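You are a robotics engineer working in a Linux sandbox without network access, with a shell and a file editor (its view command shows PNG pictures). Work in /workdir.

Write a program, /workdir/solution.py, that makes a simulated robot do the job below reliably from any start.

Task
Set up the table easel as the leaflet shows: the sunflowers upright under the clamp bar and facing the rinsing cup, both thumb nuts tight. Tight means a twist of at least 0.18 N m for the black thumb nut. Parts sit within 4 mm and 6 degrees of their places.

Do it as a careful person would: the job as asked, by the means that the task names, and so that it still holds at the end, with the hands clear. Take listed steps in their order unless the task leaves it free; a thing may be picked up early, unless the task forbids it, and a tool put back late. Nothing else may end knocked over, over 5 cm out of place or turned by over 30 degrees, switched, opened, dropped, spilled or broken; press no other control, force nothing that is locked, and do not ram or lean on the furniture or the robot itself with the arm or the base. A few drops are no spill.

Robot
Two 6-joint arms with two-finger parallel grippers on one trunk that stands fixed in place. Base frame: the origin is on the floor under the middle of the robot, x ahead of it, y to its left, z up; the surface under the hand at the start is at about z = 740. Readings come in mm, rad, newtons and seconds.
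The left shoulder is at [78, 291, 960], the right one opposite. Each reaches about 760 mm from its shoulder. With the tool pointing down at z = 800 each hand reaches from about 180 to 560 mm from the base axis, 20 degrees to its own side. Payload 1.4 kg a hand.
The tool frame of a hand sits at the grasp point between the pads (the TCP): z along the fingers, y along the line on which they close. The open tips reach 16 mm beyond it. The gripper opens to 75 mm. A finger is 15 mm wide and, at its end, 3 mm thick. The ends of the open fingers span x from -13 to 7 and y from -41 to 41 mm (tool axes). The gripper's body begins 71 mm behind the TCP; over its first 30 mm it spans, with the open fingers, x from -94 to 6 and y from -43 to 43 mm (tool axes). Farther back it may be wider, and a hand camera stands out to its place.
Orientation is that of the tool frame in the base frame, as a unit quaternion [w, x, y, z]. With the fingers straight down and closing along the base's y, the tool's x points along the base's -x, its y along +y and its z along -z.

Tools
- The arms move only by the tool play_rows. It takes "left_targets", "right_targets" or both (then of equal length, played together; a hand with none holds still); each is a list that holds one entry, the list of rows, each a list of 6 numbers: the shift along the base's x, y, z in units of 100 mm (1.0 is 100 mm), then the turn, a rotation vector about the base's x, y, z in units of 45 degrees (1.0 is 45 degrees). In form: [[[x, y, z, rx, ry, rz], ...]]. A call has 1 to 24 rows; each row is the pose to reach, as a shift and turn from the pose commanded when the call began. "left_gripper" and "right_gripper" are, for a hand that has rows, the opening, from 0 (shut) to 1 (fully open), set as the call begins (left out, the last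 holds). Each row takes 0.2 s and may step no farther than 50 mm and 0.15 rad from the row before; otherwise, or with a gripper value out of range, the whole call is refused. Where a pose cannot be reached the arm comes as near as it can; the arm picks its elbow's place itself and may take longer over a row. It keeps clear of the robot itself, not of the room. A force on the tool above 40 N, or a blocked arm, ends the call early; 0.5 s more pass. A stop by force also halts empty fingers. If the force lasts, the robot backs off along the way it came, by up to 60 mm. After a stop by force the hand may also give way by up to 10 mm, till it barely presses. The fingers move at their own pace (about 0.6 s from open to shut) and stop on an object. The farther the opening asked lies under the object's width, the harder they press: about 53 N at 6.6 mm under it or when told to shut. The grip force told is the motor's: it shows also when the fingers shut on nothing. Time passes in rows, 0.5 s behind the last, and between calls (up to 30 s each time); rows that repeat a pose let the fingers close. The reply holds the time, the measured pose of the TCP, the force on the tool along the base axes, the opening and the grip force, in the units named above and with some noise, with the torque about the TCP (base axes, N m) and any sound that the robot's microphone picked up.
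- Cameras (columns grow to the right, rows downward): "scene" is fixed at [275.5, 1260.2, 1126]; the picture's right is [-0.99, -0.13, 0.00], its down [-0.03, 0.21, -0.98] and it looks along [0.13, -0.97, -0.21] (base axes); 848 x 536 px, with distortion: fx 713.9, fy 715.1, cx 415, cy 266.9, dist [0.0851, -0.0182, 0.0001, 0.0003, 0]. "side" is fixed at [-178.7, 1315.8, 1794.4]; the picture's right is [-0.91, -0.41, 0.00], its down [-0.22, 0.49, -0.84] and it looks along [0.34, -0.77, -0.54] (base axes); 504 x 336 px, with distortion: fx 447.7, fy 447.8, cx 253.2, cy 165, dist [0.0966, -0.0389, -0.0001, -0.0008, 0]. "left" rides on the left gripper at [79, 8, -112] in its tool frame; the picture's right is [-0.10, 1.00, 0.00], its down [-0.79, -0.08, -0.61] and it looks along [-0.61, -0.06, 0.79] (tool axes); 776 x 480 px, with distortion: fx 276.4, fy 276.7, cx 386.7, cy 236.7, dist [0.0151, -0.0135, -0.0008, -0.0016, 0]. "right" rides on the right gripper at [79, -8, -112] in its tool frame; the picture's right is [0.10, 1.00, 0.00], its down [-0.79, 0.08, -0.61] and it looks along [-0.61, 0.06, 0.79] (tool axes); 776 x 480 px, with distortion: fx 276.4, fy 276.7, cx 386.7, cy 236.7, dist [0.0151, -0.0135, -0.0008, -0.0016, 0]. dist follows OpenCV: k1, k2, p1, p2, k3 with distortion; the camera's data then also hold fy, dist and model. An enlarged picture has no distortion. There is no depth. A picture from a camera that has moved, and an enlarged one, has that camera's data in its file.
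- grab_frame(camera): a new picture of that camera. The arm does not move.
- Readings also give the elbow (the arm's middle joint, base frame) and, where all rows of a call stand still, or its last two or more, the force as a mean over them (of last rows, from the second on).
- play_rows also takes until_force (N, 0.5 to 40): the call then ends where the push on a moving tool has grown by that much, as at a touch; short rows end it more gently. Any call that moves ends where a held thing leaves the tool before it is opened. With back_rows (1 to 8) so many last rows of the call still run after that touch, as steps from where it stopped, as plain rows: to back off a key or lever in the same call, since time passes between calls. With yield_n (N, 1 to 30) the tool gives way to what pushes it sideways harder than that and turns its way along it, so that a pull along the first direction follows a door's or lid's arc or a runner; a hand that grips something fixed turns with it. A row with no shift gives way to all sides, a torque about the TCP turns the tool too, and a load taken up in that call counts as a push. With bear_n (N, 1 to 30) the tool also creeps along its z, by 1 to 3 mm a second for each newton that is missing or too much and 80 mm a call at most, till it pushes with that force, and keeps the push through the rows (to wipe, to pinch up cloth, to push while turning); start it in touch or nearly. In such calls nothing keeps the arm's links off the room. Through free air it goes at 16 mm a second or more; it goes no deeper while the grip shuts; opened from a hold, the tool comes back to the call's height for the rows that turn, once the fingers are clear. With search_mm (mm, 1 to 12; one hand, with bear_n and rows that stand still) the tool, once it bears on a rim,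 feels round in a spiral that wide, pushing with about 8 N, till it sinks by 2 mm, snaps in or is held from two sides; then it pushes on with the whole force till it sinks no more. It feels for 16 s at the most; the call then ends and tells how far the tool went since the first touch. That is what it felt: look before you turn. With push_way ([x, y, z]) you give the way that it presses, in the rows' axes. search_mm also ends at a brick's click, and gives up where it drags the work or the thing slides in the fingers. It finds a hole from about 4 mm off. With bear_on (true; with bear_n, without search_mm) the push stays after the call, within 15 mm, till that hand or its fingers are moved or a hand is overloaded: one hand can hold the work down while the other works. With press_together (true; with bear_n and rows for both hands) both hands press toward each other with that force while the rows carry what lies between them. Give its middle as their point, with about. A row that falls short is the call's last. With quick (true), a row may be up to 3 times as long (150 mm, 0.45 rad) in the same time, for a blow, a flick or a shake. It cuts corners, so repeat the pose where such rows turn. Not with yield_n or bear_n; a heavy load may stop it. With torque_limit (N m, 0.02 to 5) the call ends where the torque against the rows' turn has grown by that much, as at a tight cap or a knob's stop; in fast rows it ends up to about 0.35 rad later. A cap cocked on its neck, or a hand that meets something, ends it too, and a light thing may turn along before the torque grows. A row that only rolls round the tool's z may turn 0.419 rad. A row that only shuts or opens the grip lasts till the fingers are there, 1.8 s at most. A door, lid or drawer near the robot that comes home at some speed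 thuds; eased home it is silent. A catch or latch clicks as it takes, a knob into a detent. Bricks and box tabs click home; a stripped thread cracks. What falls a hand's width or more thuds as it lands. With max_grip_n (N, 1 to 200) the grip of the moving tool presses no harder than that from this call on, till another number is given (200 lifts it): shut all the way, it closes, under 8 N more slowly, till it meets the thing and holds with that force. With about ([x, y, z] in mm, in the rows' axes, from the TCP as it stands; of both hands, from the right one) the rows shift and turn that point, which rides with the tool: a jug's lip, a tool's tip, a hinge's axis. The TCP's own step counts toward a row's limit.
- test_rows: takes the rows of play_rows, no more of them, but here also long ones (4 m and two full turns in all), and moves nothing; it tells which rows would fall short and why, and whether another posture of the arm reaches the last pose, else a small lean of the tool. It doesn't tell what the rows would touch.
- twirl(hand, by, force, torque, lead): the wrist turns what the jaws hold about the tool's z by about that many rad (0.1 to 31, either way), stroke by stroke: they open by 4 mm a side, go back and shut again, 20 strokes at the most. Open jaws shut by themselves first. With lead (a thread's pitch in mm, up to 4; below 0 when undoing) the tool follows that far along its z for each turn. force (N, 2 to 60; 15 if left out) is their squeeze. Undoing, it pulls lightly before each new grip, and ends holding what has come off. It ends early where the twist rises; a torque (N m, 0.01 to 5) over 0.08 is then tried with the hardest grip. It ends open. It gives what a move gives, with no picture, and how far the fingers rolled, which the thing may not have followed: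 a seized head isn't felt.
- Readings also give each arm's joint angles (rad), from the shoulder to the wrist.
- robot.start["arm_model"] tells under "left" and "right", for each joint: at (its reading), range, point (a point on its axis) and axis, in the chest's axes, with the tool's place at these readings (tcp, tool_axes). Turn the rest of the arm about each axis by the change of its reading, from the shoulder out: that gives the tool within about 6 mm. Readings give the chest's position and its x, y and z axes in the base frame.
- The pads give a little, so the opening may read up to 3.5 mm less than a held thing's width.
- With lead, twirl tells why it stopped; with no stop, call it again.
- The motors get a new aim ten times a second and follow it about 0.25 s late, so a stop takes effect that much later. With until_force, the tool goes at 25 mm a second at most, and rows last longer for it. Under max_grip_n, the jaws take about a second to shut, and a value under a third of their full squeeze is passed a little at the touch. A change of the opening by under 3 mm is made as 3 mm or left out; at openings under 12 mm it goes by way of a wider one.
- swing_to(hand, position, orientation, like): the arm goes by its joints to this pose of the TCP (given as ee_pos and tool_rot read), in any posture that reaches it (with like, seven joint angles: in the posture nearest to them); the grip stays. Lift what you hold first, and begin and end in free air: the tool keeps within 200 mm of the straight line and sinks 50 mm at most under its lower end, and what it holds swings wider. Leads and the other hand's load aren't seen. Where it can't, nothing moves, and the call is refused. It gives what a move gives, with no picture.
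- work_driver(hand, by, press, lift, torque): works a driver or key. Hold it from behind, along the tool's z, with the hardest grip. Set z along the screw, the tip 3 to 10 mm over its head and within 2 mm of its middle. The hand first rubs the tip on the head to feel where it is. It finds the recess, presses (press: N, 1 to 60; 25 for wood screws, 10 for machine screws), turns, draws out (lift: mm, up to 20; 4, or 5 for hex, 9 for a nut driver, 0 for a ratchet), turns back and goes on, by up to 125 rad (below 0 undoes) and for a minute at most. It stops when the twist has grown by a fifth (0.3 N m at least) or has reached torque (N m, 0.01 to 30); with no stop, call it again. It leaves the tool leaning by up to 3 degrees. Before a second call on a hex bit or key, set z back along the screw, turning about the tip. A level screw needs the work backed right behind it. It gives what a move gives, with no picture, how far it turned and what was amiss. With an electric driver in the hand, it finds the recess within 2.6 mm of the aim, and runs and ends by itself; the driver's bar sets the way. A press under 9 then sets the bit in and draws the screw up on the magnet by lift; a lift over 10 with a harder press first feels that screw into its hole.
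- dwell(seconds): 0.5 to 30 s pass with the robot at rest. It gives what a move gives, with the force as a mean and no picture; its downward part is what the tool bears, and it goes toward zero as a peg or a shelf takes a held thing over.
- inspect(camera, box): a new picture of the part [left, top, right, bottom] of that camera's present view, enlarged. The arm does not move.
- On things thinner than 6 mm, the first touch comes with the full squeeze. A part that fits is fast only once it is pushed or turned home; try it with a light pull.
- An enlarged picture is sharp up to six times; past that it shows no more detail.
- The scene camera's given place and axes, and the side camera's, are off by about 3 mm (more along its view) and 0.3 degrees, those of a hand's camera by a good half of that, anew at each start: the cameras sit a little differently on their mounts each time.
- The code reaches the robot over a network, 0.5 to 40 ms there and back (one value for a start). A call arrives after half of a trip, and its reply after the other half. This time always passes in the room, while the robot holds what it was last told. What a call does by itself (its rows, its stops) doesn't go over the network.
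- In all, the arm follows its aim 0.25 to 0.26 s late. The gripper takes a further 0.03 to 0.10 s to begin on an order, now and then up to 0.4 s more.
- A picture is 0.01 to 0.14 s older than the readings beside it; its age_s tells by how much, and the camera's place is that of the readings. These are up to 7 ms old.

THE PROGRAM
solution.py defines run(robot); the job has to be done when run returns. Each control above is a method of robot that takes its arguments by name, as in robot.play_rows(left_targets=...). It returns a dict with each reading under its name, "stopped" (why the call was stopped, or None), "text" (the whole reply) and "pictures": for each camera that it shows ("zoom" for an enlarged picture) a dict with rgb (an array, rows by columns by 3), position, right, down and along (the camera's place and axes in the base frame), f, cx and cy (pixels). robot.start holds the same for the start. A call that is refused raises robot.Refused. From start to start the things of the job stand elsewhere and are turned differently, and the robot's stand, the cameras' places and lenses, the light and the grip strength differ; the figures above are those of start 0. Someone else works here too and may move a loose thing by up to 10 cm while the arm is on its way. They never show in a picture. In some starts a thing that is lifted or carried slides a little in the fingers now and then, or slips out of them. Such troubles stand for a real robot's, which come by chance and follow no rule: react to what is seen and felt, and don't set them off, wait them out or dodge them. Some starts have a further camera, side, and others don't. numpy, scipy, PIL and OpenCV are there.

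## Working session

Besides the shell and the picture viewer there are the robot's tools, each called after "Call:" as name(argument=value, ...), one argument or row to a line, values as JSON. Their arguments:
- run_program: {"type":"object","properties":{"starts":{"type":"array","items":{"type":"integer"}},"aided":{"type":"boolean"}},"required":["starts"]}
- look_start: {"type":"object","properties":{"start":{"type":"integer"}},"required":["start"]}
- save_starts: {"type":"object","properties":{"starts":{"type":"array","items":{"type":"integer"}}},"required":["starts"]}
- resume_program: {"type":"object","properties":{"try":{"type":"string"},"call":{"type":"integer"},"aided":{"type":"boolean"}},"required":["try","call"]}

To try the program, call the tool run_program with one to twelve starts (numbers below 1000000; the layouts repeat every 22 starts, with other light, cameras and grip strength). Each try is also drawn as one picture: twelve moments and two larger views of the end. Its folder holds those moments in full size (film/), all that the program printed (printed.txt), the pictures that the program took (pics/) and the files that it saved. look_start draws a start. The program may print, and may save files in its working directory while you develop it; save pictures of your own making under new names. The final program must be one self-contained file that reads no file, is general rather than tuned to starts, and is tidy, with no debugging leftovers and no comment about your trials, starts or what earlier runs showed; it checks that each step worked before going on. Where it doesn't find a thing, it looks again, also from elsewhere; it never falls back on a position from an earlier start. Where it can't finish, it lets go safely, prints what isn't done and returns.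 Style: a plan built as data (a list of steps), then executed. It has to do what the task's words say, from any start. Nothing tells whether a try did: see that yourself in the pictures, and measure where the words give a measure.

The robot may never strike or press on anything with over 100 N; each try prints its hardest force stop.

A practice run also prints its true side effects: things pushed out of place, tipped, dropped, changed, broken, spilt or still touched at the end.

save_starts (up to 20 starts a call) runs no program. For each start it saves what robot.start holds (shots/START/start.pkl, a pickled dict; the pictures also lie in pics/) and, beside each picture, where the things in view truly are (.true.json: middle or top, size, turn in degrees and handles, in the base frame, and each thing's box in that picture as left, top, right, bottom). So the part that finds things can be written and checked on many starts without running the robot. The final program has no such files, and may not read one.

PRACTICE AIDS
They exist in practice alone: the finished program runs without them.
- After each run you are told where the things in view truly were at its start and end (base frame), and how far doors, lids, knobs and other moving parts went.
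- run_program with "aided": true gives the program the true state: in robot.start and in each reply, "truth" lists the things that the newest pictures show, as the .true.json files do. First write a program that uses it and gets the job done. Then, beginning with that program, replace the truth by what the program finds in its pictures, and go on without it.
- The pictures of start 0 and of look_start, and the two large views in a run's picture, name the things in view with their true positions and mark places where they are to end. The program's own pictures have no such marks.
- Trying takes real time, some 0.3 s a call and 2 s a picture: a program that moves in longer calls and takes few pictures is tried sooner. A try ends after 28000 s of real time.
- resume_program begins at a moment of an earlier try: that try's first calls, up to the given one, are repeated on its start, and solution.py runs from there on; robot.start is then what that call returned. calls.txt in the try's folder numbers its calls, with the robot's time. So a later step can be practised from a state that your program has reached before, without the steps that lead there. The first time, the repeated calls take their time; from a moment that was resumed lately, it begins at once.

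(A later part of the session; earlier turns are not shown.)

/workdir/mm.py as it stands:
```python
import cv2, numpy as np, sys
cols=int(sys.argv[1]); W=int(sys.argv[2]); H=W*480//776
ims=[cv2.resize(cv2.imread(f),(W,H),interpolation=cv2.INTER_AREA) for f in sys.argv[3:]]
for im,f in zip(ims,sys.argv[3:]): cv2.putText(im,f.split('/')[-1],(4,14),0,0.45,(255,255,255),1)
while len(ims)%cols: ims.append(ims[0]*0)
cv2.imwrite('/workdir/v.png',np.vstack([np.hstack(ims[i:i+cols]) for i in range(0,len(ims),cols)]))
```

```bash
cd /workdir; cat src/h_plan.py exp/y2.py exp/log.py
```

```text
# ---------------------------------------------------------------- choosing grasps and places

Hold = namedtuple("Hold", "hand index tool width tilt score")
LIFT, HOVER, GAPE, NONE = 40.0, 14.0, 20.0, -np.inf
STROKE = 7
RELAY_COST = 2.2


def backoff(T, distance):
    """Tool poses drawn back from a grasp, along the fingers and upward."""
    B, closing = T.copy(), T[..., :3, 1]
    B[..., :3, 3] += distance * unit(0.6 * (EZ - closing * closing[..., 2:]) - T[..., :3, 2])
    return B


def ease(room):
    """A score for a posture's distance from the arm's limits."""
    return np.where(room > 0.025, np.log(np.clip(room / 0.3, 0.02, 1.0)), NONE)


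def roominess(gaps):
    return np.where(gaps > 1.5, 0.6 * np.log(np.clip(gaps / 5.5, 0.02, 1.0)), NONE)


def over_stroke(scores, count=STROKE):
    """For each turn of a round grasp: the worst score on a clockwise stroke from there."""
    return np.min([np.roll(scores, k, axis=-1) for k in range(count)], axis=0)


def rocked(T, tools, tilt):
    """Grasps that meet a standing part at a slant, and the same once the part has been tipped to suit them."""
    pads, R = apply(tools.reshape(-1, 4, 4), PAD[None])[:, 0], rot(T[:3, 0] * tilt)
    first = pose(R=R) @ tools.reshape(-1, 4, 4)
    first[:, :3, 3] += pads - pads @ R.T
    return first.reshape(tools.shape), turned(np.eye(4), T[:3, 0] * tilt, T[:3, 3]) @ tools


class FloorPlan:
    """The table from above: for each point, how far it is from the nearest thing and from the known rim."""

    CELL, CORNER, SIZE = 4.0, np.array([100.0, -800.0]), (400, 230)

    def __init__(self, scene, rim):
        free, table = np.ones(self.SIZE, np.uint8), np.zeros(self.SIZE, np.uint8)
        for part, T in scene.items():
            for solid in part.shape.solids:
                cv2.fillConvexPoly(free, cv2.convexHull(self.cells(apply(T, solid.corners))), 0)
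        cv2.fillConvexPoly(table, cv2.convexHull(self.cells(rim)), 1)
        self.free = cv2.distanceTransform(free, cv2.DIST_L2, 5) * self.CELL
        self.outside = cv2.distanceTransform(1 - table, cv2.DIST_L2, 5) * self.CELL

    def cells(self, P):
        return np.clip(np.rint((P[..., :2] - self.CORNER) / self.CELL), 0, np.array(self.SIZE[::-1]) - 1).astype(np.int32)

    def room(self, shape, poses, overhang=0.0):
        """The gap around a part for an array of poses; negative where it may not be on the table."""
        i, j = np.moveaxis(self.cells(apply(poses, shape.skin[::1 + len(shape.skin) // 400])), -1, 0)
        return np.where(self.outside[j, i].max(1) > overhang, -1.0, self.free[j, i].min(1))


class Planner:
    def __init__(self, world):
        self.world, self.rim = world, None
        self.fits = {name: self.fitting_grasps(name) for name in SEATS}

    def scene(self, *without):
        """The poses of all that stands on the table, but for these parts and what sits on them."""
        world = self.world
        return {part: world.place(part) for part in world.present()
                if not world.carrier(part) and part not in without and part.parent not in without}

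    def assembled(self, site, name):
        """The easel at a site, as it stands before the named part goes on."""
        parts, names = self.world.parts, list(SEATS)
        return {parts["foot"]: site, **{parts[n]: site @ SEATS[n].pose for n in names[:names.index(name)]}}

    def fitting_grasps(self, name):
        """Which grasps leave the hand clear of the easel as the part goes on."""
        part, seat, site = self.world.parts[name], SEATS[name], flat_pose(0, 0, 0)
        grasps, scene = GRASPS[part.kind], self.assembled(site, name)
        gaps = np.zeros(grasps.poses.shape[:2])
        for width in np.unique(grasps.widths):
            tools = (site @ seat.pose @ grasps.poses[grasps.widths == width]).reshape(-1, 4, 4)
            space = Space(self.world, "left", width + GAPE / 2, scene=scene, alone=True, trunk=False)
            gaps[grasps.widths == width] = space.hand_clearance(tools).reshape(-1, gaps.shape[1])
        return gaps > 1.5

    def holds(self, hand, part, T, scene, rise=LIFT, among=True, tilt=0.0, gape=GAPE):
        """Scores [grasp, symmetry] for taking hold of a part at T and raising it, or for the reverse."""
        grasps = GRASPS[part.kind]
        tools, gripped = rocked(T, T @ grasps.poses, tilt)
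        stages = [tools, backoff(tools, 25.0), backoff(tools, 55.0), shifted(gripped, rise / 2 * EZ), shifted(gripped, rise * EZ)]
        q = self.world.joints(hand, np.array(stages))
        scores = np.where(among, ease(slack(q).min(0)), NONE)
        for width in np.unique(grasps.widths):
            gaps = np.full(scores.shape, 40.0)
            around = Space(self.world, hand, min(width + gape, 75.0), scene={**scene, part: T}, alone=True)
            lifting = Space(self.world, hand, width, scene=scene, alone=True)
            for postures, space in zip(q, [around] * 3 + [lifting] * 2):
                left = (scores > NONE) & (gaps > 1.5) & (grasps.widths == width)[:, None]
                if left.any():
                    gaps[left] = np.minimum(gaps[left], space.clearance(postures[left]))
            scores = scores + roominess(gaps)
        return scores

    def seat_scores(self, hand, part, site, scene):
        """Scores [grasp, symmetry] for putting the part in its place."""
        seat = SEATS[part.name]
        scores = self.holds(hand, part, site @ seat.pose, scene, seat.mouths[0][0] + HOVER, self.fits[part.name], gape=GAPE * 0.7)
        return (over_stroke(scores) if part.kind == "nut" else scores) + GRASPS[part.kind].worth[:, None]

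    def best_hold(self, part, T, scene, uses):
        """The best way to pick a part up, given for each hand what each grasp is good for."""
        grasps, best = GRASPS[part.kind], None
        for tilt in (0, 7, -7, 13, -13, 19, -19, 25, -25) if part.kind == "canvas" else (0,):
            for hand, use in uses.items():
                use = use - abs(tilt) / 9
                if use.max() > (best.score if best else NONE):
                    scores = self.holds(hand, part, T, scene, among=(use > NONE)[:, None], tilt=tilt * DEG) + use[:, None]
                    g, k = np.unravel_index(scores.argmax(), scores.shape)
                    if scores[g, k] > (best.score if best else NONE):
                        best = Hold(hand, g, grasps.poses[g, k], grasps.widths[g], tilt * DEG, scores[g, k])
        return best

    def transfer(self, part, site, scene):
        """How to pick a part up, and where on the table to put it first (None: it goes straight to its place)."""
        T = self.world.place(part)
        uses = {hand: self.seat_scores(hand, part, site, scene).max(1) for hand in SIDE}
        ideal = max(use.max() for use in uses.values()) - RELAY_COST
        hold = self.best_hold(part, T, scene, uses)
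        if ideal > (hold.score if hold else NONE) and not (hold and part.kind == "canvas"):
            first, spot = self.relay(part, T, scene, uses)
            if first and first.score > (hold.score if hold else NONE):
                return first, spot
        return hold, None

    def regrip(self, part, seat, scene):
        """A hold on a part that is on its way down to its seat, by which to take it there."""
        grasps, T = GRASPS[part.kind], self.world.place(part)
        scores = np.array([self.holds(hand, part, T, scene, 10.0, gape=0.7 * GAPE) + self.holds(hand, part, seat, scene, 10.0, gape=0.7 * GAPE)
                           for hand in SIDE]) + grasps.worth[:, None]
        h, g, k = np.unravel_index(scores.argmax(), scores.shape)
        return Hold(list(SIDE)[h], g, grasps.poses[g, k], grasps.widths[g], 0.0, scores.max()) if scores.max() > NONE else None

    def stroke(self, hand, part, seat, among=True):
        """The hold from which a hand turns a nut best, and how far (rad) it can turn it clockwise."""
        grasps = GRASPS["nut"]
        scores = self.holds(hand, part, seat, self.scene(part), 1.0, among, gape=0.7 * GAPE)
        runs = np.array([over_stroke(scores, count) + 2.0 * math.log(count - 1) for count in range(4, 15)]) + grasps.worth[:, None]
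        n, g, k = np.unravel_index(runs.argmax(), runs.shape)
        return Hold(hand, g, grasps.poses[g, k], grasps.widths[g], 0.0, runs.max()), (n + 3) * 15 * DEG

    def aside(self, hold, part):
        """A free spot on the table where a held part can be put down as it lay."""
        scene, grasps = self.scene(), GRASPS[part.kind]
        spots, room = self.spots(part, part.rest, scene)
        room = room + ease(slack(self.world.joints(hold.hand, spots[:, None] @ grasps.poses[hold.index]))).max(1)
        only = (np.arange(len(grasps.worth)) == hold.index)[:, None]
        tried = [part.rest] if part.kind == "canvas" else [*spots[np.argsort(-room)[:20]], part.rest]
        return next((spot for spot in tried if self.holds(hold.hand, part, spot, scene, among=only).max() > NONE), part.rest)

    def spots(self, part, rest, scene):
        """Free poses on the table for a part that lies as in `rest`, and a score for the room around each."""
        turns = range(0, 360, 20) if len(SYMMETRY[part.kind]) < 24 else (0,)
        middle = apply(rest, part.shape.middle)[:2]
        lowest = apply(rest, part.shape.corners)[:, 2].min()
        poses = np.array([flat_pose(x, y, a * DEG) for x in range(300, 600, 30) for y in range(-420, 421, 30) for a in turns])
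        poses = poses @ shifted(rest, -np.r_[middle, lowest])
        room = FloorPlan(scene, self.rim).room(part.shape, poses, overhang=12.0)
        return poses[room > 18], np.log(np.minimum(room[room > 18] / 70, 1.0))

    def relay(self, part, T, scene, uses):
        """A hold and a spot on the table from which the part can go on to its place."""
        grasps = GRASPS[part.kind]
        picks = {hand: self.holds(hand, part, T, scene).max(1) + grasps.worth for hand in SIDE}
        spots, guess = self.spots(part, T, scene)
        for scores in (picks, uses):
            legs = [np.full(len(spots), NONE)]
            for hand, score in scores.items():
                for g in np.argsort(-score)[:min(12, (score > NONE).sum())]:
                    legs.append(ease(slack(self.world.joints(hand, spots[:, None] @ grasps.poses[g]))).max(1) + score[g])
            guess = guess + np.max(legs, axis=0)
        for k in np.argsort(-guess)[:min(12, (guess > NONE).sum())]:
            onward = self.best_hold(part, spots[k], scene, uses)
            first = onward and self.best_hold(part, T, scene, {
                hand: self.holds(hand, part, spots[k], scene, among=(picks[hand] > NONE)[:, None]).max(1) + grasps.worth
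                for hand in SIDE})
            if first:
                return first._replace(score=min(first.score, onward.score) - RELAY_COST), spots[k]
        return None, None

    # Where the foot should stand

    def rough_ratings(self, sites, names):
        """[step, site]: how well the arms reach each step's place, going by their joints alone."""
        world, ratings = self.world, []
        for k, name in enumerate(names):
            part, seat = world.parts[name], SEATS[name]
            grasps, best = GRASPS[part.kind], np.full(len(sites), NONE)
            for hand in SIDE:
                T = world.place(part)
                direct = np.max([ease(slack(world.joints(hand, rocked(T, T @ grasps.poses, tilt * DEG)[0]))).max(1) - abs(tilt) / 9
                                 for tilt in ((0, 13, -13, 25, -25) if part.kind == "canvas" else (0,))], axis=0)
                direct = np.maximum(direct, -7.0 if part.kind == "canvas" else -RELAY_COST) + grasps.worth
                for g in np.flatnonzero(self.fits[name].any(1)):
                    tools = sites[:, None] @ seat.pose @ grasps.poses[g, self.fits[name][g] | (part.kind == "nut")]
                    room = np.minimum(slack(inverse(hand, tools)), slack(inverse(hand, shifted(tools, (seat.mouths[0][0] + HOVER) * EZ))))
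                    wrist = tools[..., :3, 3] - 200 * tools[..., :3, 2]
                    scores = np.where((wrist[..., 0] < 240) & (wrist[..., 2] < 930), NONE, ease(room - 0.03))
                    best = np.maximum(best, (over_stroke(scores, STROKE + 1) if part.kind == "nut" else scores).max(1) + direct[g])
            ratings.append(best)
        return np.array(ratings)

    def rating(self, site, names):
        """The same for one site, with all that is in the way."""
        ratings = []
        for name in names:
            part, easel = self.world.parts[name], self.assembled(site, name)
            hold = self.transfer(part, site, {**self.scene(part, *easel), **easel})[0]
            ratings.append(hold.score if hold else NONE)
        return np.array(ratings)

    @staticmethod
    def total(ratings, names):
        """One figure for the steps' ratings. The next step counts most, and after the posts the foot can move again."""
        weights = np.array([0.25 if "post" in names[0] and "post" not in name else 1.0 for name in names])
        return np.maximum(ratings.T, -12.0 - 40.0 * 0.4 ** np.arange(len(names))) @ weights

    def better_site(self, names):
        """A hold on the foot and the poses to take it through, if the coming steps are easier elsewhere."""
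        world, foot = self.world, self.world.parts["foot"]
        here, scene = world.place(foot), self.scene(foot)
        sites = np.array([flat_pose(x, y, a * DEG) for x in range(350, 600, 25) for y in range(-250, 251, 25) for a in range(0, 360, 15)])
        room = FloorPlan(scene, self.rim).room(foot.shape, sites, overhang=25.0)
        sites, room = sites[room > 14], room[room > 14]
        guess = self.total(self.rough_ratings(sites, names), names) + 1.2 * np.log(np.minimum(room / 70, 1.0))
        standard, best, tried = self.total(self.rating(here, names), names) + 1.5, None, 0
        for _ in range(25):
            if not len(guess) or guess.max() < standard or tried == 3:
                break
            site = sites[guess.argmax()]
            guess[(np.abs(sites[:, :2, 3] - site[:2, 3]).max(1) < 30) & (sites[:, :2, 0] @ site[:2, 0] > 0.95)] = NONE
            move = self.foot_move(here, site, scene)
            if move:
                tried, score = tried + 1, self.total(self.rating(site, names), names)
                if score > standard:
                    standard, best = score + 0.5, move
        return best

    def foot_move(self, here, site, scene):
        """Slide the foot where the way is free; while it is bare it may be lifted over what lies between."""
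        world, foot = self.world, self.world.parts["foot"]
        grasps = GRASPS["foot"]
        riders = {part: world.place(part) for part in world.present() if part.parent is foot}
        shift, turn, best = site[:3, 3] - here[:3, 3], wrap(yaw_of(site) - yaw_of(here)), None
        for rise in (0.0,) if riders else (0.0, 42.0):
            plan = FloorPlan({p: T for p, T in scene.items() if apply(T, p.shape.corners)[:, 2].max() > TABLE + rise - 14}, self.rim)
            for angle in (turn, turn - math.copysign(2 * math.pi, turn)):
                way = np.array([shifted(turned(here, s * angle * EZ, here[:3, 3]), s * shift) for s in np.linspace(0, 1, 13)])
                if abs(angle) > 4.0 or plan.room(foot.shape, way[1:], overhang=45.0).min() < 8:
                    continue
                way = np.concatenate([[here], shifted(way, rise * EZ), [site]])
                for hand in SIDE:
                    q = world.joints(hand, way[:, None] @ grasps.poses[:, 0])
                    steady = (np.abs(np.diff(q[1:-1], axis=0)).max((0, 2)) < 0.7) & ((grasps.worth > -0.6) | (rise == 0))
                    scores = np.where(steady, ease(slack(q).min(0)) + grasps.worth, NONE) - rise / 60
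                    among = (scores > (best[0].score if best else NONE))[:, None]
                    scores += self.holds(hand, foot, here, {**scene, **riders}, 1.0, among)[:, 0]
                    moved = {part: site @ part.local for part in riders}
                    scores += self.holds(hand, foot, site, {**scene, **moved}, 1.0, (scores > NONE)[:, None])[:, 0]
                    space = Space(world, hand, grasps.widths[0], scene=scene, alone=True)
                    for g in np.argsort(-scores)[:4]:
                        if scores[g] > (best[0].score if best else NONE) and space.clearance(q[:, g]).min() > 6:
                            best = Hold(hand, g, grasps.poses[g, 0], grasps.widths[g], 0.0, scores[g]), way
        return best
import sys, traceback, os
RESUME = {}
UNTIL = None
def snapshot(job, name, k):
    parts = job.rig, job.eyes, job.finder
    robot, views, reply = job.rig.robot, job.eyes.views, job.rig.reply
    job.rig.robot, job.eyes.views = None, []
    job.rig.reply = {a: b for a, b in reply.items() if a not in ('pictures', 'truth')}
    w = job.world
    d = dict(k=k, n=robot.n, world={a: b for a, b in w.__dict__.items() if a not in ('parts', 'lens')},
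             lens={c: {a: b for a, b in v.__dict__.items() if a not in ('rgb', 'smooth')} for c, v in w.lens.items()},
             parts={c: {**{a: b for a, b in p.__dict__.items() if a not in ('shape', 'parent')}, 'parent': ('P', p.parent.name) if isinstance(p.parent, Part) else p.parent} for c, p in w.parts.items()},
             drives={h: dict(v.__dict__) for h, v in job.rig.drives.items()}, rim=job.planner.rim, patches=job.finder.patches,
             grips={h: tuple(v) for h, v in job.hands.grips.items()}, reply=job.rig.reply)
    pickle.dump(d, open(name + '.pkl', 'wb')); print(f'## saved {name} at call {robot.n}')
    job.rig.robot, job.eyes.views, job.rig.reply = robot, views, reply
def restore(robot, path):
    d = pickle.load(open(path, 'rb'))
    class First: start = pickle.load(open('/workdir/shots/0/start.pkl', 'rb'))
    job = Job(First); w = job.world; job.rig.robot = Spy(robot, d['n']); job.rig.reply = d['reply']
    w.__dict__.update(d['world']); w.lens = {}
    for c, v in d['lens'].items(): w.lens[c] = View.__new__(View); w.lens[c].__dict__.update(v)
    job.eyes.fixed = [c for c in ('scene', 'side') if c in w.lens]
    for c, v in d['parts'].items():
        w.parts[c].__dict__.update(v)
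        if isinstance(v['parent'], tuple): w.parts[c].parent = w.parts[v['parent'][1]]
    for h, v in d['drives'].items(): job.rig.drives[h].__dict__.update(v)
    job.planner.rim, job.finder.patches, job.hands.grips = d['rim'], d['patches'], {h: Hold(*v) for h, v in d['grips'].items()}
    if type(robot).__name__ == 'Mock': robot.adopt(job.rig)
    return job, d['k']
_bring = Hands.bring
def _bring_and_save(self, hand):
    _bring(self, hand); snapshot(JOB[0], 'over_' + self.world.held(hand).name, JOB[1])
Hands.bring = _bring_and_save
JOB = [None, 0]
def run(robot):
    out = sys.stdout; sys.stdout = open('log.txt', 'w', buffering=1); last = 'done'
    path = open('/workdir/resume.txt').read().strip() if 'arm_model' not in robot.start or robot.start['time'] > 0.5 else None
    try:
        job, first = restore(robot, path) if path else (Job(Spy(robot)), 0)
        RIG[0], HANDS[0], JOB[0] = job.rig, job.hands, job
        for k, step in list(enumerate(PLAN))[first:]:
            if UNTIL and step.part == UNTIL: break
            JOB[1] = k; print('=====', stamp(), step.text)
            if not job.carry_out(step): last = 'GAVE UP: ' + step.text; break
            snapshot(job, f'step{k:02d}', k + 1)
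    except BaseException:
        traceback.print_exc(file=sys.stdout); last = 'CRASH: ' + traceback.format_exc().strip().split('\n')[-1]
    sys.stdout = out
    setbacks = [l.strip()[-75:] for l in open('log.txt') if any(l.startswith(s.text + ':') for s in PLAN) or l.startswith('making')]
    print(last, '|', len(setbacks), 'setbacks', setbacks[:2])
import functools
_T0 = time.time()
def _desc(a):
    if isinstance(a, Part): return a.name
    if isinstance(a, Hold): return f"<{a.hand} pad {apply(a.tool, PAD).round()} z {a.tool[:3, 2].round(1)} tilt {a.tilt / DEG:.0f} s {a.score:.1f}>"
    if isinstance(a, np.ndarray): return f'({a[:3, 3].round()} {yaw_of(a) / DEG:.0f})' if a.shape == (4, 4) else f'arr{a.shape}'
    if isinstance(a, (list, tuple)): return '[' + ' '.join(map(_desc, a)) + ']'
    return f'{a:.2f}' if isinstance(a, float) else str(a)
RIG = [None]
def stamp():
    r = RIG[0]; return f"[{r.robot.n} {r.reply['time']:.0f}s {time.time() - _T0:.0f}r]"
def traced(cls, name, after=None, before=True):
    f = getattr(cls, name)
    @functools.wraps(f)
    def g(self, *a, **k):
        if before: print(stamp(), name, ' '.join(map(_desc, a)), flush=True)
        r = f(self, *a, **k)
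        if after: after(self, r, *a, **k)
        return r
    setattr(cls, name, g)
HANDS = [None]
def state(hand):
    H = HANDS[0]; p = H.world.held(hand); r = H.rig.reply
    if not p or p.name not in SEATS: return ''
    try: h = H.height(p)
    except TypeError: return ''
    D = inv(H.seat(p, h)) @ H.world.place(p)
    return f"h {h:.1f} d {D[:2, 3]} r {rotvec(D[:3, :3]) / DEG} F {np.array(r[hand + '_contact_force'])} M {np.array(r[hand + '_ft_torque'])}"
def inhand(hand):
    H = HANDS[0]; p = H.world.held(hand); D = pose(-PAD) @ p.local @ H.grips[hand].tool @ pose(PAD)
    return f"inhand {D[:3, 3]} {rotvec(D[:3, :3]) / DEG} foot {H.world.place(H.foot)[:2, 3]} {yaw_of(H.world.place(H.foot)) / DEG:.1f}"
for _n in ('lose', 'trace', 'lift_out', 'grasp', 'put_down', 'move_foot', 'bring', 'align', 'sink', 'release', 'park', 'station'): traced(Hands, _n)
traced(Hands, 'shut', lambda s, r, p, h, *a: print('   shut', s.world.opening[h.hand], s.rig.reply[h.hand + '_grasp_force']), False)
traced(Hands, 'review', lambda s, r, h, *a, **k: print('  ', inhand(h), state(h)[:45]), False)
traced(Hands, 'inspect', lambda s, r, p, c: print('   SEATED', p.name, np.array(s.misfit(p, 0.0)), rel(s.world, p, s.foot)), False)
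traced(Rig, 'bear', lambda s, r, h, poses, point, force, **k: print(f'     bear {len(poses)} {-force[2]:.0f}N', state(h)), False)
traced(Rig, 'settle', lambda s, r, h, *a: print(f'     settle {r:.2f}', state(h)), False)
traced(Eyes, 'search', lambda s, r, p: print('     SEARCH', p.name, r), False)
KEEP = [True]
def _saw(w, r, view, camera, parts=None):
    n = RIG[0].robot.n
    print(f'     see {n} {camera}', ' '.join(f'{k}:{f.found:.2f}' for k, f in r.items()))
    if KEEP[0]: cv2.imwrite(f'o{n:04d}.jpg', overlay(w, view, camera), [cv2.IMWRITE_JPEG_QUALITY, 85])
traced(World, 'see', _saw, False)
traced(Rig, 'grip', lambda s, r, h, o, *a, **k: print(f"     grip {o:.0f} -> {s.world.opening[h]} {s.reply[h + '_grasp_force']}N t {s.reply['time']}"), False)
traced(Finder, 'scan', lambda s, r, *a: print('   scanned:', ' '.join(f"{p.name}{apply(s.world.place(p), p.shape.middle).round().astype(int).tolist()}{yaw_of(s.world.place(p)) / DEG:.0f}".replace(' ', '') if p.sure else p.name + ':?' for p in s.world.parts.values())), False)
traced(Job, 'recover')
```

```bash
cd /workdir; cat exp/dev.py exp/aid.py exp/watchdog.py; ls runs/019_start0 | head -30; grep -n "Setback\|: the \|: found\|: cannot" runs/019_start*/printed.txt | cut -c1-170 | head -70
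```

```text
import pickle, time
np.set_printoptions(precision=2, suppress=True, linewidth=170)
class Spy:
    def __init__(s, robot, n=0):
        s._r, s.start, s.n, s.truth, s.last = robot, robot.start, n, {}, None
    def __getattr__(s, k):
        f = getattr(s._r, k)
        if not callable(f) or k == 'Refused': return f
        def call(**kw):
            r = f(**kw); s.n += 1; s.last = r
            if r.get('truth'): s.truth = r['truth']
            if r.get('stopped'): print(f'  [{s.n}] {k} stopped:', r['stopped'])
            return r
        return call
def save_state(rig, name, extra=None):
    w = rig.world
    d = dict(x=w.x, P=w.P, q=w.q, play=w.play, mount=w.mount, opening=w.opening, n=rig.robot.n, extra=extra,
             lens={k: {a: b for a, b in v.__dict__.items() if a not in ('rgb', 'smooth')} for k, v in w.lens.items()},
             parts={k: {**{a: b for a, b in p.__dict__.items() if a not in ('shape', 'parent')}, 'parent': ('P', p.parent.name) if isinstance(p.parent, Part) else p.parent} for k, p in w.parts.items()},
             drives={h: dict(d.__dict__) for h, d in rig.drives.items()}, wextra={k: v for k, v in w.__dict__.items() if k in ('table',)})
    pickle.dump(d, open(name + '.pkl', 'wb')); print(f'## saved {name} at call {rig.robot.n}')
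def load_state(robot, path):
    d = pickle.load(open(path, 'rb'))
    w = World(pickle.load(open('/workdir/shots/0/start.pkl', 'rb')))
    for k in ('x', 'P', 'q', 'play', 'mount', 'opening'): setattr(w, k, d[k])
    w.__dict__.update(d.get('wextra', {}))
    w.lens = {}
    for k, v in d['lens'].items():
        w.lens[k] = View.__new__(View); w.lens[k].__dict__.update(v)
    for k, v in d['parts'].items():
        w.parts[k].__dict__.update(v)
        if isinstance(v['parent'], tuple): w.parts[k].parent = w.parts[v['parent'][1]]
    rig = Rig(Spy(robot, d['n']), w)
    for h, v in d['drives'].items(): rig.drives[h].__dict__.update(v)
    return rig, d['extra']
def shot(rig, cam, points, name, parts=None, learn=True):
    w = rig.world
    box = None if points is None else w.lens[cam].box(apply(inv(w.camera(cam)), np.array(points, float)))
    if points is not None and box is None: print('  not in view', cam, name); return
    v = rig.picture(cam, box); r = w.see(v, cam, parts) if learn else {}
    cv2.imwrite(f'o_{name}.png', overlay(w, v, cam)); cv2.imwrite(f'r_{name}.png', v.rgb[:, :, ::-1])
    print('  shot', name, cam, {k: round(f.found, 2) for k, f in r.items()})
    return r
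def cube(c, r): return np.array(c) + r * np.vstack([np.eye(3), -np.eye(3)])
def rel(w, a, b, point=(0, 0, 0)):
    T = inv(w.place(b)) @ w.place(a); s = np.sqrt(np.diag(w.spread(a, b, apply(w.place(a), point))))
    return f'{apply(T, point)} rot {rotvec(T[:3, :3]) / DEG} sd {s[:3]} {s[3:] / DEG}'
def feel(rig, h):
    r = rig.reply; return f"F {np.array(r[h + '_contact_force'])} M {np.array(r[h + '_ft_torque'])} w {r[h + '_width']} g {r[h + '_grasp_force']} t {r['time']}"
def goto(rig, h, T, **kw):
    w = rig.world; p = w.held(h); t = time.time()
    sp = Space(w, h, w.opening[h], [(p.shape, p.local)] if p else [])
    q = w.joints(h, T)
    assert slack(q) > 0, (h, q / DEG)
    way = sp.route(w.q[h], q)
    print(f'  route {h} {None if way is None else len(way)} {time.time() - t:.2f}s clear {sp.clearance(np.array([w.q[h], q]))}')
    assert way is not None
    return rig.follow(h, way[1:], **kw)
def aimcam(w, h, eye, target):
    best = None
    for a in np.arange(0, 2 * math.pi, 0.1):
        z = unit(np.array(target, float) - eye); x = unit(np.cross(z, EZ)); R = np.column_stack([x, np.cross(z, x), z]) @ rot(EZ * a) @ rot(-EX * 0.35)
        T = pose(eye, R) @ inv(w.mount[h]); q = w.joints(h, T); s = min(slack(q), 0.3) - 0.02 * abs(wrap(a))
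        if best is None or s > best[0]: best = (s, T)
    return best[1]
_load_state = load_state
def load_state(robot, path):
    rig, extra = _load_state(robot, path)
    if type(robot).__name__ == 'Mock': robot.adopt(rig)
    return rig, extra
KIND={'easel foot':'foot','easel upright':'post','easel ledge':'ledge','dark clamp bar':'clamp','easel head bar':'head','sunflower canvas':'canvas','canvas block':'block','rinsing cup':'cup','black thumb nut':'nut','leaflet':'leaflet'}
def truth_pose(t):
    k=KIND[t['name']]; R=rot(EZ*t['yaw']*DEG)
    if t['tilt']>45: R=R@rot(-EX*math.pi/2)
    T=pose(np.array(t['centre'])-R@SHAPES[k].middle,R)
    T[2,3]=TABLE+(7 if k=='post' else 6 if k=='canvas' else 0)
    return k,T
def aid_init(w,things,sig=2.0):
    seen=set()
    for t in things:
        key=(t['name'],tuple(t['centre']))
        if t['name'] not in KIND or key in seen: continue
        seen.add(key); k,T=truth_pose(t)
        p=[p for p in w.parts.values() if p.kind==k and not p.known]
        if p: w.put(p[0],None,T,doubt([sig,.05,sig],[.02,1,.02]) if k=='post' else doubt([sig,sig,.05],[.02,.02,1]) if k!='canvas' else doubt([sig,sig,.3],[2,.1,1]))
    if not w.parts['block'].known: w.put(w.parts['block'],None,shifted(w.parts['canvas'].local,-6*EZ),doubt([sig,sig,.05],[.02,.02,1]))
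def overlay(w,view,camera,parts=None):
    im=view.rgb[:,:,::-1].copy(); B=w.screens(camera); C=w.camera(camera)
    for p in parts or w.present():
        E=Edges(view,C,p.shape,w.place(p),besides(B,p))
        if not len(E): continue
        pl,wo=E.nearest(4); ok=(wo[:,4]>0)&(np.abs(pl[:,4])<3*E.noise)
        for uv,o in zip(E.uv,ok): cv2.circle(im,tuple((uv*16).astype(int)),14,(0,255,0) if o else (0,0,255),-1,cv2.LINE_AA,4)
    return im
import os as _os, signal as _signal, threading as _threading, faulthandler as _fh, sys as _sys
_run_inner = run
def run(robot):
    def _boom(*a):
        raise SystemExit('WATCHDOG')
    def _kill():
        print('WATCHDOG kill', flush=True); _fh.dump_traceback(file=_sys.__stderr__); _os._exit(3)
    try:
        _signal.signal(_signal.SIGALRM, _boom); _signal.alarm(LIMIT_S)
    except ValueError:
        pass
    _t = _threading.Timer(LIMIT_S + 20, _kill); _t.daemon = True; _t.start()
    try:
        _run_inner(robot)
    finally:
        _t.cancel()
        try: _signal.alarm(0)
        except ValueError: pass
calls.txt
film
film.png
log.txt
o0004.jpg
o0005.jpg
o0006.jpg
o0007.jpg
o0008.jpg
o0009.jpg
o0010.jpg
o0011.jpg
o0012.jpg
o0013.jpg
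o0014.jpg
o0015.jpg
o0021.jpg
o0025.jpg
o0026.jpg
o0028.jpg
o0039.jpg
o0040.jpg
o0042.jpg
o0043.jpg
o0045.jpg
o0052.jpg
o0053.jpg
o0059.jpg
o0060.jpg
o0061.jpg
runs/019_start0/printed.txt:1:GAVE UP: put the first upright into the foot | 9 setbacks ['put the first upright into the foot: the post does not go all the way down', 'pu
runs/019_start1/printed.txt:1:GAVE UP: slide the ledge down the uprights | 6 setbacks ['de the ledge down the uprights: found no way to take the ledge to its place', 'de 
runs/019_start11/printed.txt:1:GAVE UP: stand the canvas in the ledge | 6 setbacks ['d the canvas in the ledge: the canvas sits 6 mm and 1 degrees off its place', 'd the 
runs/019_start16/printed.txt:1:GAVE UP: stand the canvas in the ledge | 6 setbacks ['d the canvas in the ledge: the canvas sits 6 mm and 1 degrees off its place', 'd the 
runs/019_start2/printed.txt:1:GAVE UP: stand the canvas in the ledge | 7 setbacks ['put the first upright into the foot: the post is not where it was expected', 'd the ca
runs/019_start3/printed.txt:1:GAVE UP: stand the canvas in the ledge | 6 setbacks ['d the canvas in the ledge: the canvas sits 3 mm and 0 degrees off its place', 'd the c
runs/019_start5/printed.txt:1:GAVE UP: stand the canvas in the ledge | 7 setbacks ['stand the foot within reach: the foot has moved', 'd the canvas in the ledge: the canv
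runs/019_start6/printed.txt:1:GAVE UP: put the second upright into the foot | 6 setbacks ['econd upright into the foot: the post sits 3 mm and 2 degrees off its place', '
runs/019_start7/printed.txt:1:GAVE UP: slide the clamp bar onto the canvas | 8 setbacks ['d the canvas in the ledge: the canvas sits 6 mm and 0 degrees off its place', 'd
```

```bash
cd /workdir; sed -n 1,140p runs/019_start0/log.txt | cut -c1-190 | grep -v "^     see" | sed -n 1,70p
```

```text
===== [0 0s 1r] find the parts
   scanned: foot[544,-104,760]-99 leaflet[792,-93,872]-101 canvas[434,-391,811]-106 block[434,-391,749]-106 ledge[312,-433,753]90 post1[419,52,747]-92 post2[515,140,747]-99 clamp[353,-137,74
   scanned: foot[543,-105,760]-99 leaflet[791,-93,872]-101 canvas[433,-393,811]-106 block[433,-393,749]-106 ledge[311,-434,753]90 post1[418,51,747]-92 post2[514,138,747]-99 clamp[352,-138,74
## saved step00 at call 21
===== [21 16s 131r] stand the foot within reach
[21 16s 144r] move_foot <right pad [ 0.  0. 32.] z [-0.6  0.  -0.8] tilt 0 s -0.9> arr(15, 4, 4)
[23 29s 186r] grasp foot <right pad [ 0.  0. 32.] z [-0.6  0.  -0.8] tilt 0 s -0.9>
     settle 0.80 
     grip 0 -> 43.8 52.7N t 35.9
   shut 43.8 52.7
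     bear 2 1N 
[35 42s 272r] release right None
     bear 1 -0N 
     grip 58 -> 57.7 0.1N t 43.4
## saved step01 at call 40
===== [40 45s 292r] put the first upright into the foot
[40 45s 292r] grasp post1 <left pad [  0.  -5. 105.] z [ 0.   1.  -0.2] tilt 0 s -0.6>
     settle 3.03 
     grip 0 -> 17.1 52.8N t 53.5
   shut 17.1 52.8
   inhand [0.98 0.11 3.19] [-0.12  0.49 -0.12] foot [ 551.13 -118.61] -148.7 h 34.1 d [ 194.79 -286.99] r [-82.92 -43.71  
[53 55s 339r] bring left
[53 55s 339r] park right
[57 66s 387r] station right post1 arr(3, 6)
   inhand [-6.19  0.18 -2.4 ] [ 0.27  0.39 -0.02] foot [ 551.22 -118.33] -148.6 h 72.1 d [ 2.53 -5.93] r [-0.74 -0.27 -1.49] 
## saved over_post1 at call 62
[62 69s 410r] align left post1 36.00 0.50
   inhand [-7.18  0.19 -3.15] [0.4  0.46 0.05] foot [ 550.66 -118.11] -148.8 h 45.9 d [0.77 0.05] r [ 0.23 -0.03 -0.43] F 
     settle 0.90 h 39.7 d [-0.66  0.6 ] r [0.19 0.08 0.08] F [ 5.9 -3.  -3.1] M [-0.05 -0.16 -0.01]
[71 75s 441r] sink left post1 39.00 10.00
     bear 2 -0N h 38.6 d [-0.59  0.17] r [0.27 0.23 0.02] F [-3.6  1.9  1.1] M [-0.05 -0.06  0.06]
[72 76s 445r] sink left post1 31.00 2.50
     bear 2 -0N h 37.4 d [-0.49  1.1 ] r [ 0.11  0.13 -0.02] F [-6.5  3.5  1.6] M [ 0.02 -0.1   0.  ]
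     bear 2 -0N h 35.5 d [-0.23  0.63] r [0.12 0.03 0.02] F [0.6 0.  3. ] M [ 0.08  0.07 -0.01]
     bear 2 -0N h 33.4 d [-0.73  0.11] r [-0.02  0.26 -0.04] F [-0.9  0.5  1.1] M [0.01 0.08 0.  ]
     bear 2 -0N h 31.0 d [-0.74  0.26] r [ 0.02  0.27 -0.03] F [-0.9 -0.3  1.5] M [ 0.01  0.06 -0.03]
[76 79s 462r] sink left post1 0 10.00
     bear 2 -0N h 20.1 d [-0.31  0.46] r [-0.08 -0.08  0.02] F [-3.8  2.3  1.4] M [0.06 0.   0.01]
     bear 2 -0N h 11.7 d [-0.66  0.34] r [-0.06  0.12 -0.02] F [-4.5  2.1  1.4] M [-0.01  0.05  0.  ]
     bear 2 -0N h 12.0 d [-1.56  3.64] r [ 1.02  0.35 -0.23] F [-6.6  3.3  4.7] M [0.27 0.27 0.03]
     bear 9 1N h 13.3 d [-1.25  3.99] r [ 1.16  0.38 -0.23] F [ 6.  -3.7 -1.6] M [ 0.    0.07 -0.06]
     bear 9 2N h 11.1 d [-1.    2.16] r [ 0.56  0.07 -0.11] F [-8.9  5.1  6.9] M [0.07 0.19 0.02]
     bear 2 -0N h 12.5 d [-2.14  4.92] r [1.13 0.28 0.04] F [-5.5  3.9  3.8] M [ 0.12  0.28 -0.04]
     bear 9 1N h 13.4 d [-1.1   5.19] r [1.27 0.39 0.03] F [ 4.9 -2.5 -1.5] M [ 0.   -0.02 -0.03]
     bear 9 2N h 12.1 d [-1.62  2.45] r [0.87 0.65 0.19] F [-3.   2.4  4. ] M [-0.04 -0.09  0.07]
     bear 2 -0N h 12.4 d [-2.8   5.26] r [ 1.28  0.55 -0.04] F [-5.3  3.2  3.1] M [ 0.1   0.07 -0.01]
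     bear 9 1N h 13.5 d [-2.44  4.83] r [ 1.32  0.57 -0.04] F [ 4.  -2.6 -1.6] M [-0.08 -0.15  0.02]
     bear 9 2N h 12.7 d [-2.29  1.66] r [0.64 0.22 0.46] F [-7.1  3.4  2.3] M [-0.42 -0.23  0.19]
   inhand [-9.39  0.19 -4.09] [0.54 1.58 0.12] foot [ 551.84 -116.23] -147.2 h 13.1 d [-0.27  0.18] r [-0.75  0.1  -1.14] 
     bear 9 3N h 15.7 d [-1.22  3.98] r [ 1.24  0.1  -0.46] F [ 5.3 -3.3  1.2] M [-0.03  0.06 -0.09]
     bear 9 4N h 13.9 d [-1.24  2.05] r [0.89 0.25 0.24] F [-7.4  3.9  7. ] M [0.01 0.09 0.12]
     bear 2 -0N h 12.9 d [-1.73  3.5 ] r [ 1.01  0.56 -0.11] F [-7.9  5.6  5.3] M [0.2  0.32 0.  ]
     bear 9 1N h 14.2 d [-1.58  4.34] r [ 1.21  0.6  -0.12] F [ 4.5 -1.7 -1.3] M [-0.02  0.04 -0.09]
     bear 9 2N h 13.2 d [-1.23  2.23] r [0.65 0.35 0.04] F [-8.2  4.8  4.6] M [-0.35 -0.19  0.11]
     bear 2 -0N h 13.4 d [-1.86  4.21] r [ 1.12  0.61 -0.16] F [-8.2  4.1  3.2] M [0.07 0.08 0.04]
     bear 9 1N h 14.7 d [-1.37  2.75] r [1.32 0.6  0.27] F [ 5.7 -2.1 -2.8] M [-0.04 -0.04 -0.05]
     bear 9 2N h 13.1 d [-1.33  1.53] r [0.57 0.3  0.31] F [-6.5  4.4  5.2] M [-0.03 -0.01  0.1 ]
     bear 2 -0N h 13.6 d [-2.46  4.74] r [1.02 0.61 0.05] F [-6.   2.8  3.4] M [ 0.13  0.15 -0.01]
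     bear 9 1N h 15.2 d [-1.96  3.89] r [1.09 0.63 0.07] F [ 4.8 -1.4 -4.2] M [-0.09 -0.14 -0.01]
     bear 9 2N h 13.5 d [-1.28  1.13] r [0.77 0.46 0.3 ] F [-5.4  2.6  3.5] M [-0.08 -0.07  0.05]
     bear 2 -0N h 13.5 d [-2.34  4.94] r [1.23 0.65 0.05] F [-9.7  6.   5.2] M [ 0.07  0.13 -0.06]
     bear 9 1N h 14.7 d [-1.57  3.9 ] r [0.77 0.29 0.09] F [ 5.6 -3.1 -0.8] M [-0.03  0.   -0.05]
     bear 9 2N h 13.1 d [-1.58  1.61] r [0.94 0.42 0.35] F [-8.5  5.5  6.5] M [0.03 0.13 0.11]
     bear 2 -0N h 13.8 d [-3.03  5.8 ] r [ 1.56  0.67 -0.07] F [-5.3  3.4  4.4] M [0.05 0.15 0.04]
     bear 9 1N h 15.6 d [-3.93  3.72] r [1.44 0.7  0.57] F [ 9.  -5.3 -4.2] M [-0.07 -0.08 -0.01]
     bear 9 2N h 13.8 d [-4.22  2.28] r [0.59 0.59 0.53] F [-6.   4.3  3.5] M [-0.23 -0.15  0.06]
```

```bash
cd /workdir; grep -n "second upright" runs/019_start6/log.txt | head -3; awk '/===== .*second upright/{f=1} f' runs/019_start6/log.txt | cut -c1-170 | sed -n 1,90p
```

```text
117:===== [73 77s 463r] put the second upright into the foot
157:put the second upright into the foot: the post sits 3 mm and 2 degrees off its place
162:put the second upright into the foot: the post sits 3 mm and 2 degrees off its place
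===== [73 77s 463r] put the second upright into the foot
[73 77s 464r] grasp post2 <left pad [  0.  -5. 135.] z [0.  1.  0.2] tilt 0 s -2.7>
     see 76 left foot:0.98 post2:1.00 head:0.96 leaflet:0.47 cup:0.92
     see 77 scene foot:0.98 post2:0.88 head:0.97 leaflet:1.00 cup:0.52
     see 79 left foot:0.99 post2:1.00 head:0.96 cup:0.93
     settle 2.90 
     grip 0 -> 16.9 53.1N t 89.4
   shut 16.9 53.1
     see 86 left foot:0.98 post1:0.92 post2:1.00 block:0.94 head:0.95 leaflet:0.53 cup:0.89
     see 87 scene foot:1.00 post2:0.93 head:0.89 leaflet:1.00
   inhand [ 2.7  -0.05  0.51] [0.26 0.44 0.24] foot [ 462.11 -149.04] -0.9 h 41.9 d [-187.11  163.91] r [-68.8   71.28 -
[87 91s 505r] bring left
[90 100s 541r] station right post2 arr(3, 6)
     see 92 scene foot:0.98 post1:1.00 ledge:0.88 leaflet:0.91
     see 93 right foot:0.99 post2:0.98 leaflet:0.49
     see 94 left post1:0.97 post2:0.94
     see 95 side foot:0.97 post1:0.96 post2:1.00
   inhand [ 1.82  0.01 -0.48] [-0.29  0.74  0.35] foot [ 462.4  -149.86] -1.0 h 60.6 d [-0.86  3.6 ] r [0.78 0.52 0.95] F [
## saved over_post2 at call 95
[95 102s 562r] align left post2 36.00 0.50
     see 97 scene foot:0.93 post1:0.97 clamp:0.69 leaflet:1.00
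     see 98 right foot:0.98 post2:0.96 leaflet:0.43
     see 99 left post1:0.87 post2:0.95
     see 100 side foot:1.00 post1:1.00 post2:0.94
   inhand [ 1.8  -0.   -0.26] [-0.48  0.66  0.37] foot [ 462.42 -149.79] -1.0 h 39.7 d [-2.57  1.23] r [0.44 0.82 0.26] F [
     settle 2.73 h 36.1 d [-2.06  1.18] r [0.4  0.77 0.15] F [ 2.8 -1.  -1.6] M [ 0.05  0.05 -0.04]
[104 107s 593r] sink left post2 39.00 10.00
[104 107s 593r] sink left post2 31.00 2.50
     bear 2 -0N h 36.5 d [ 1.22 -1.01] r [-0.34 -0.42  0.08] F [-5.2  1.7  2.4] M [0.02 0.03 0.08]
     bear 9 1N h 27.7 d [0.61 0.63] r [0.11 0.21 0.7 ] F [ 4.4 -2.5 -4.2] M [-0.08 -0.15 -0.01]
[106 110s 609r] sink left post2 0 10.00
     bear 2 -0N h 16.5 d [-0.26 -0.  ] r [-0.19 -0.12  0.17] F [-7.7  4.6  3.9] M [ 0.05 -0.06 -0.03]
     bear 2 -0N h 6.2 d [ 0.22 -0.07] r [-0.05 -0.12  0.06] F [-4.9  1.9  1.6] M [0.01 0.04 0.  ]
     bear 2 -0N h 0.5 d [0.54 0.35] r [-0.02 -0.07  0.08] F [-4.8  1.7  2.7] M [-0.03  0.03  0.03]
     bear 2 4N h -0.3 d [0.87 0.01] r [-0.26 -0.33  0.23] F [ 5.3 -1.9  4.1] M [ 0.2   0.22 -0.06]
[110 114s 629r] release left foot
     bear 1 -0N h -2.1 d [-0.12  0.46] r [-0.21 -0.07  0.22] F [ 4.6 -1.3 -1.1] M [ 0.14  0.   -0.05]
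     grip 32 -> 32.0 0.1N t 115.8
     see 114 scene foot:0.95 post1:0.87 leaflet:1.00
     see 115 right foot:1.00 post2:0.96 leaflet:0.40
put the second upright into the foot: the post sits 3 mm and 2 degrees off its place
[115 117s 652r] recover 0
     see 116 scene foot:0.97 post1:0.92 leaflet:1.00
     see 117 side foot:1.00 post1:0.98 post2:0.91
     see 118 right foot:0.99 post2:0.94 leaflet:0.53
put the second upright into the foot: the post sits 3 mm and 2 degrees off its place
[118 117s 658r] recover 1
     see 119 scene foot:0.98 post1:0.92 leaflet:1.00
     see 120 side foot:1.00 post1:0.96 post2:0.94
     see 121 right foot:1.00 post2:0.94 leaflet:0.40
put the second upright into the foot: the post sits 3 mm and 1 degrees off its place
[121 117s 663r] recover 2
     see 122 scene foot:0.96 post1:0.93 leaflet:1.00
     see 123 side foot:1.00 post1:0.96 post2:0.94
     see 124 right foot:0.99 post2:0.93 leaflet:0.13
put the second upright into the foot: the post sits 3 mm and 2 degrees off its place
[124 117s 669r] recover 3
     see 125 scene foot:0.98 post1:0.92 leaflet:1.00
     see 126 side foot:1.00 post1:0.97 post2:0.94
     see 127 right foot:0.99 post2:0.95 leaflet:0.20
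put the second upright into the foot: the post sits 3 mm and 2 degrees off its place
[127 117s 674r] recover 4
     see 128 scene foot:0.96 post1:0.93 leaflet:1.00
     see 129 side foot:1.00 post1:0.97 post2:0.94
     see 130 right foot:0.99 post2:0.94 leaflet:0.53
put the second upright into the foot: the post sits 4 mm and 2 degrees off its place
[130 117s 680r] recover 5
```

```bash
cd /workdir; sed -n 1,100p runs/019_start0/log.txt | cut -c1-150 | grep -n "see \(5\|6\|7\)" | head; cd runs/019_start0; python3 ../../mm.py 2 1500 o0052.jpg o0059.jpg o0060.jpg o0061.jpg o0062.jpg o0066.jpg; ls /workdir/v.png v.png
```

```text
6:     see 5 left foot:0.97
7:     see 5 right foot:0.95
8:     see 5 scene foot:0.91
9:     see 5 side foot:0.71
10:     see 6 left leaflet:1.00
11:     see 6 right leaflet:1.00
12:     see 6 scene leaflet:0.68
13:     see 6 side leaflet:1.00
14:     see 7 left canvas:0.97 block:0.93
15:     see 7 right canvas:0.93 block:0.75
/workdir/v.pngls: cannot access 'v.png': No such file or directory
```

```bash
cd /workdir; grep -n "see \(5[0-9]\|6[0-9]\|7[0-9]\) " runs/019_start0/log.txt | cut -c1-150
```

```text
81:     see 52 left foot:0.99 post1:1.00 post2:0.84 block:0.87 clamp:0.91 head:0.88 cup:0.42 nut2:0.88
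82:     see 53 scene foot:0.97 post1:0.96 post2:0.97 ledge:0.96 block:0.98 clamp:0.99 head:1.00 leaflet:0.87 cup:0.46 nut1:0.95 nut2:0.96
87:     see 59 scene foot:0.97 post1:0.66 leaflet:0.78
88:     see 60 right foot:0.94 post1:0.63 leaflet:1.00
89:     see 61 left post1:0.89 block:0.97 leaflet:0.95 canvas:1.00
90:     see 62 side foot:0.41 leaflet:1.00
94:     see 64 scene foot:0.93 post1:0.65 leaflet:0.89
95:     see 65 right foot:0.88 post1:0.62 leaflet:0.88
96:     see 66 left post1:0.85 block:0.83 leaflet:0.97 canvas:0.98
97:     see 67 side foot:0.96 leaflet:0.00
```

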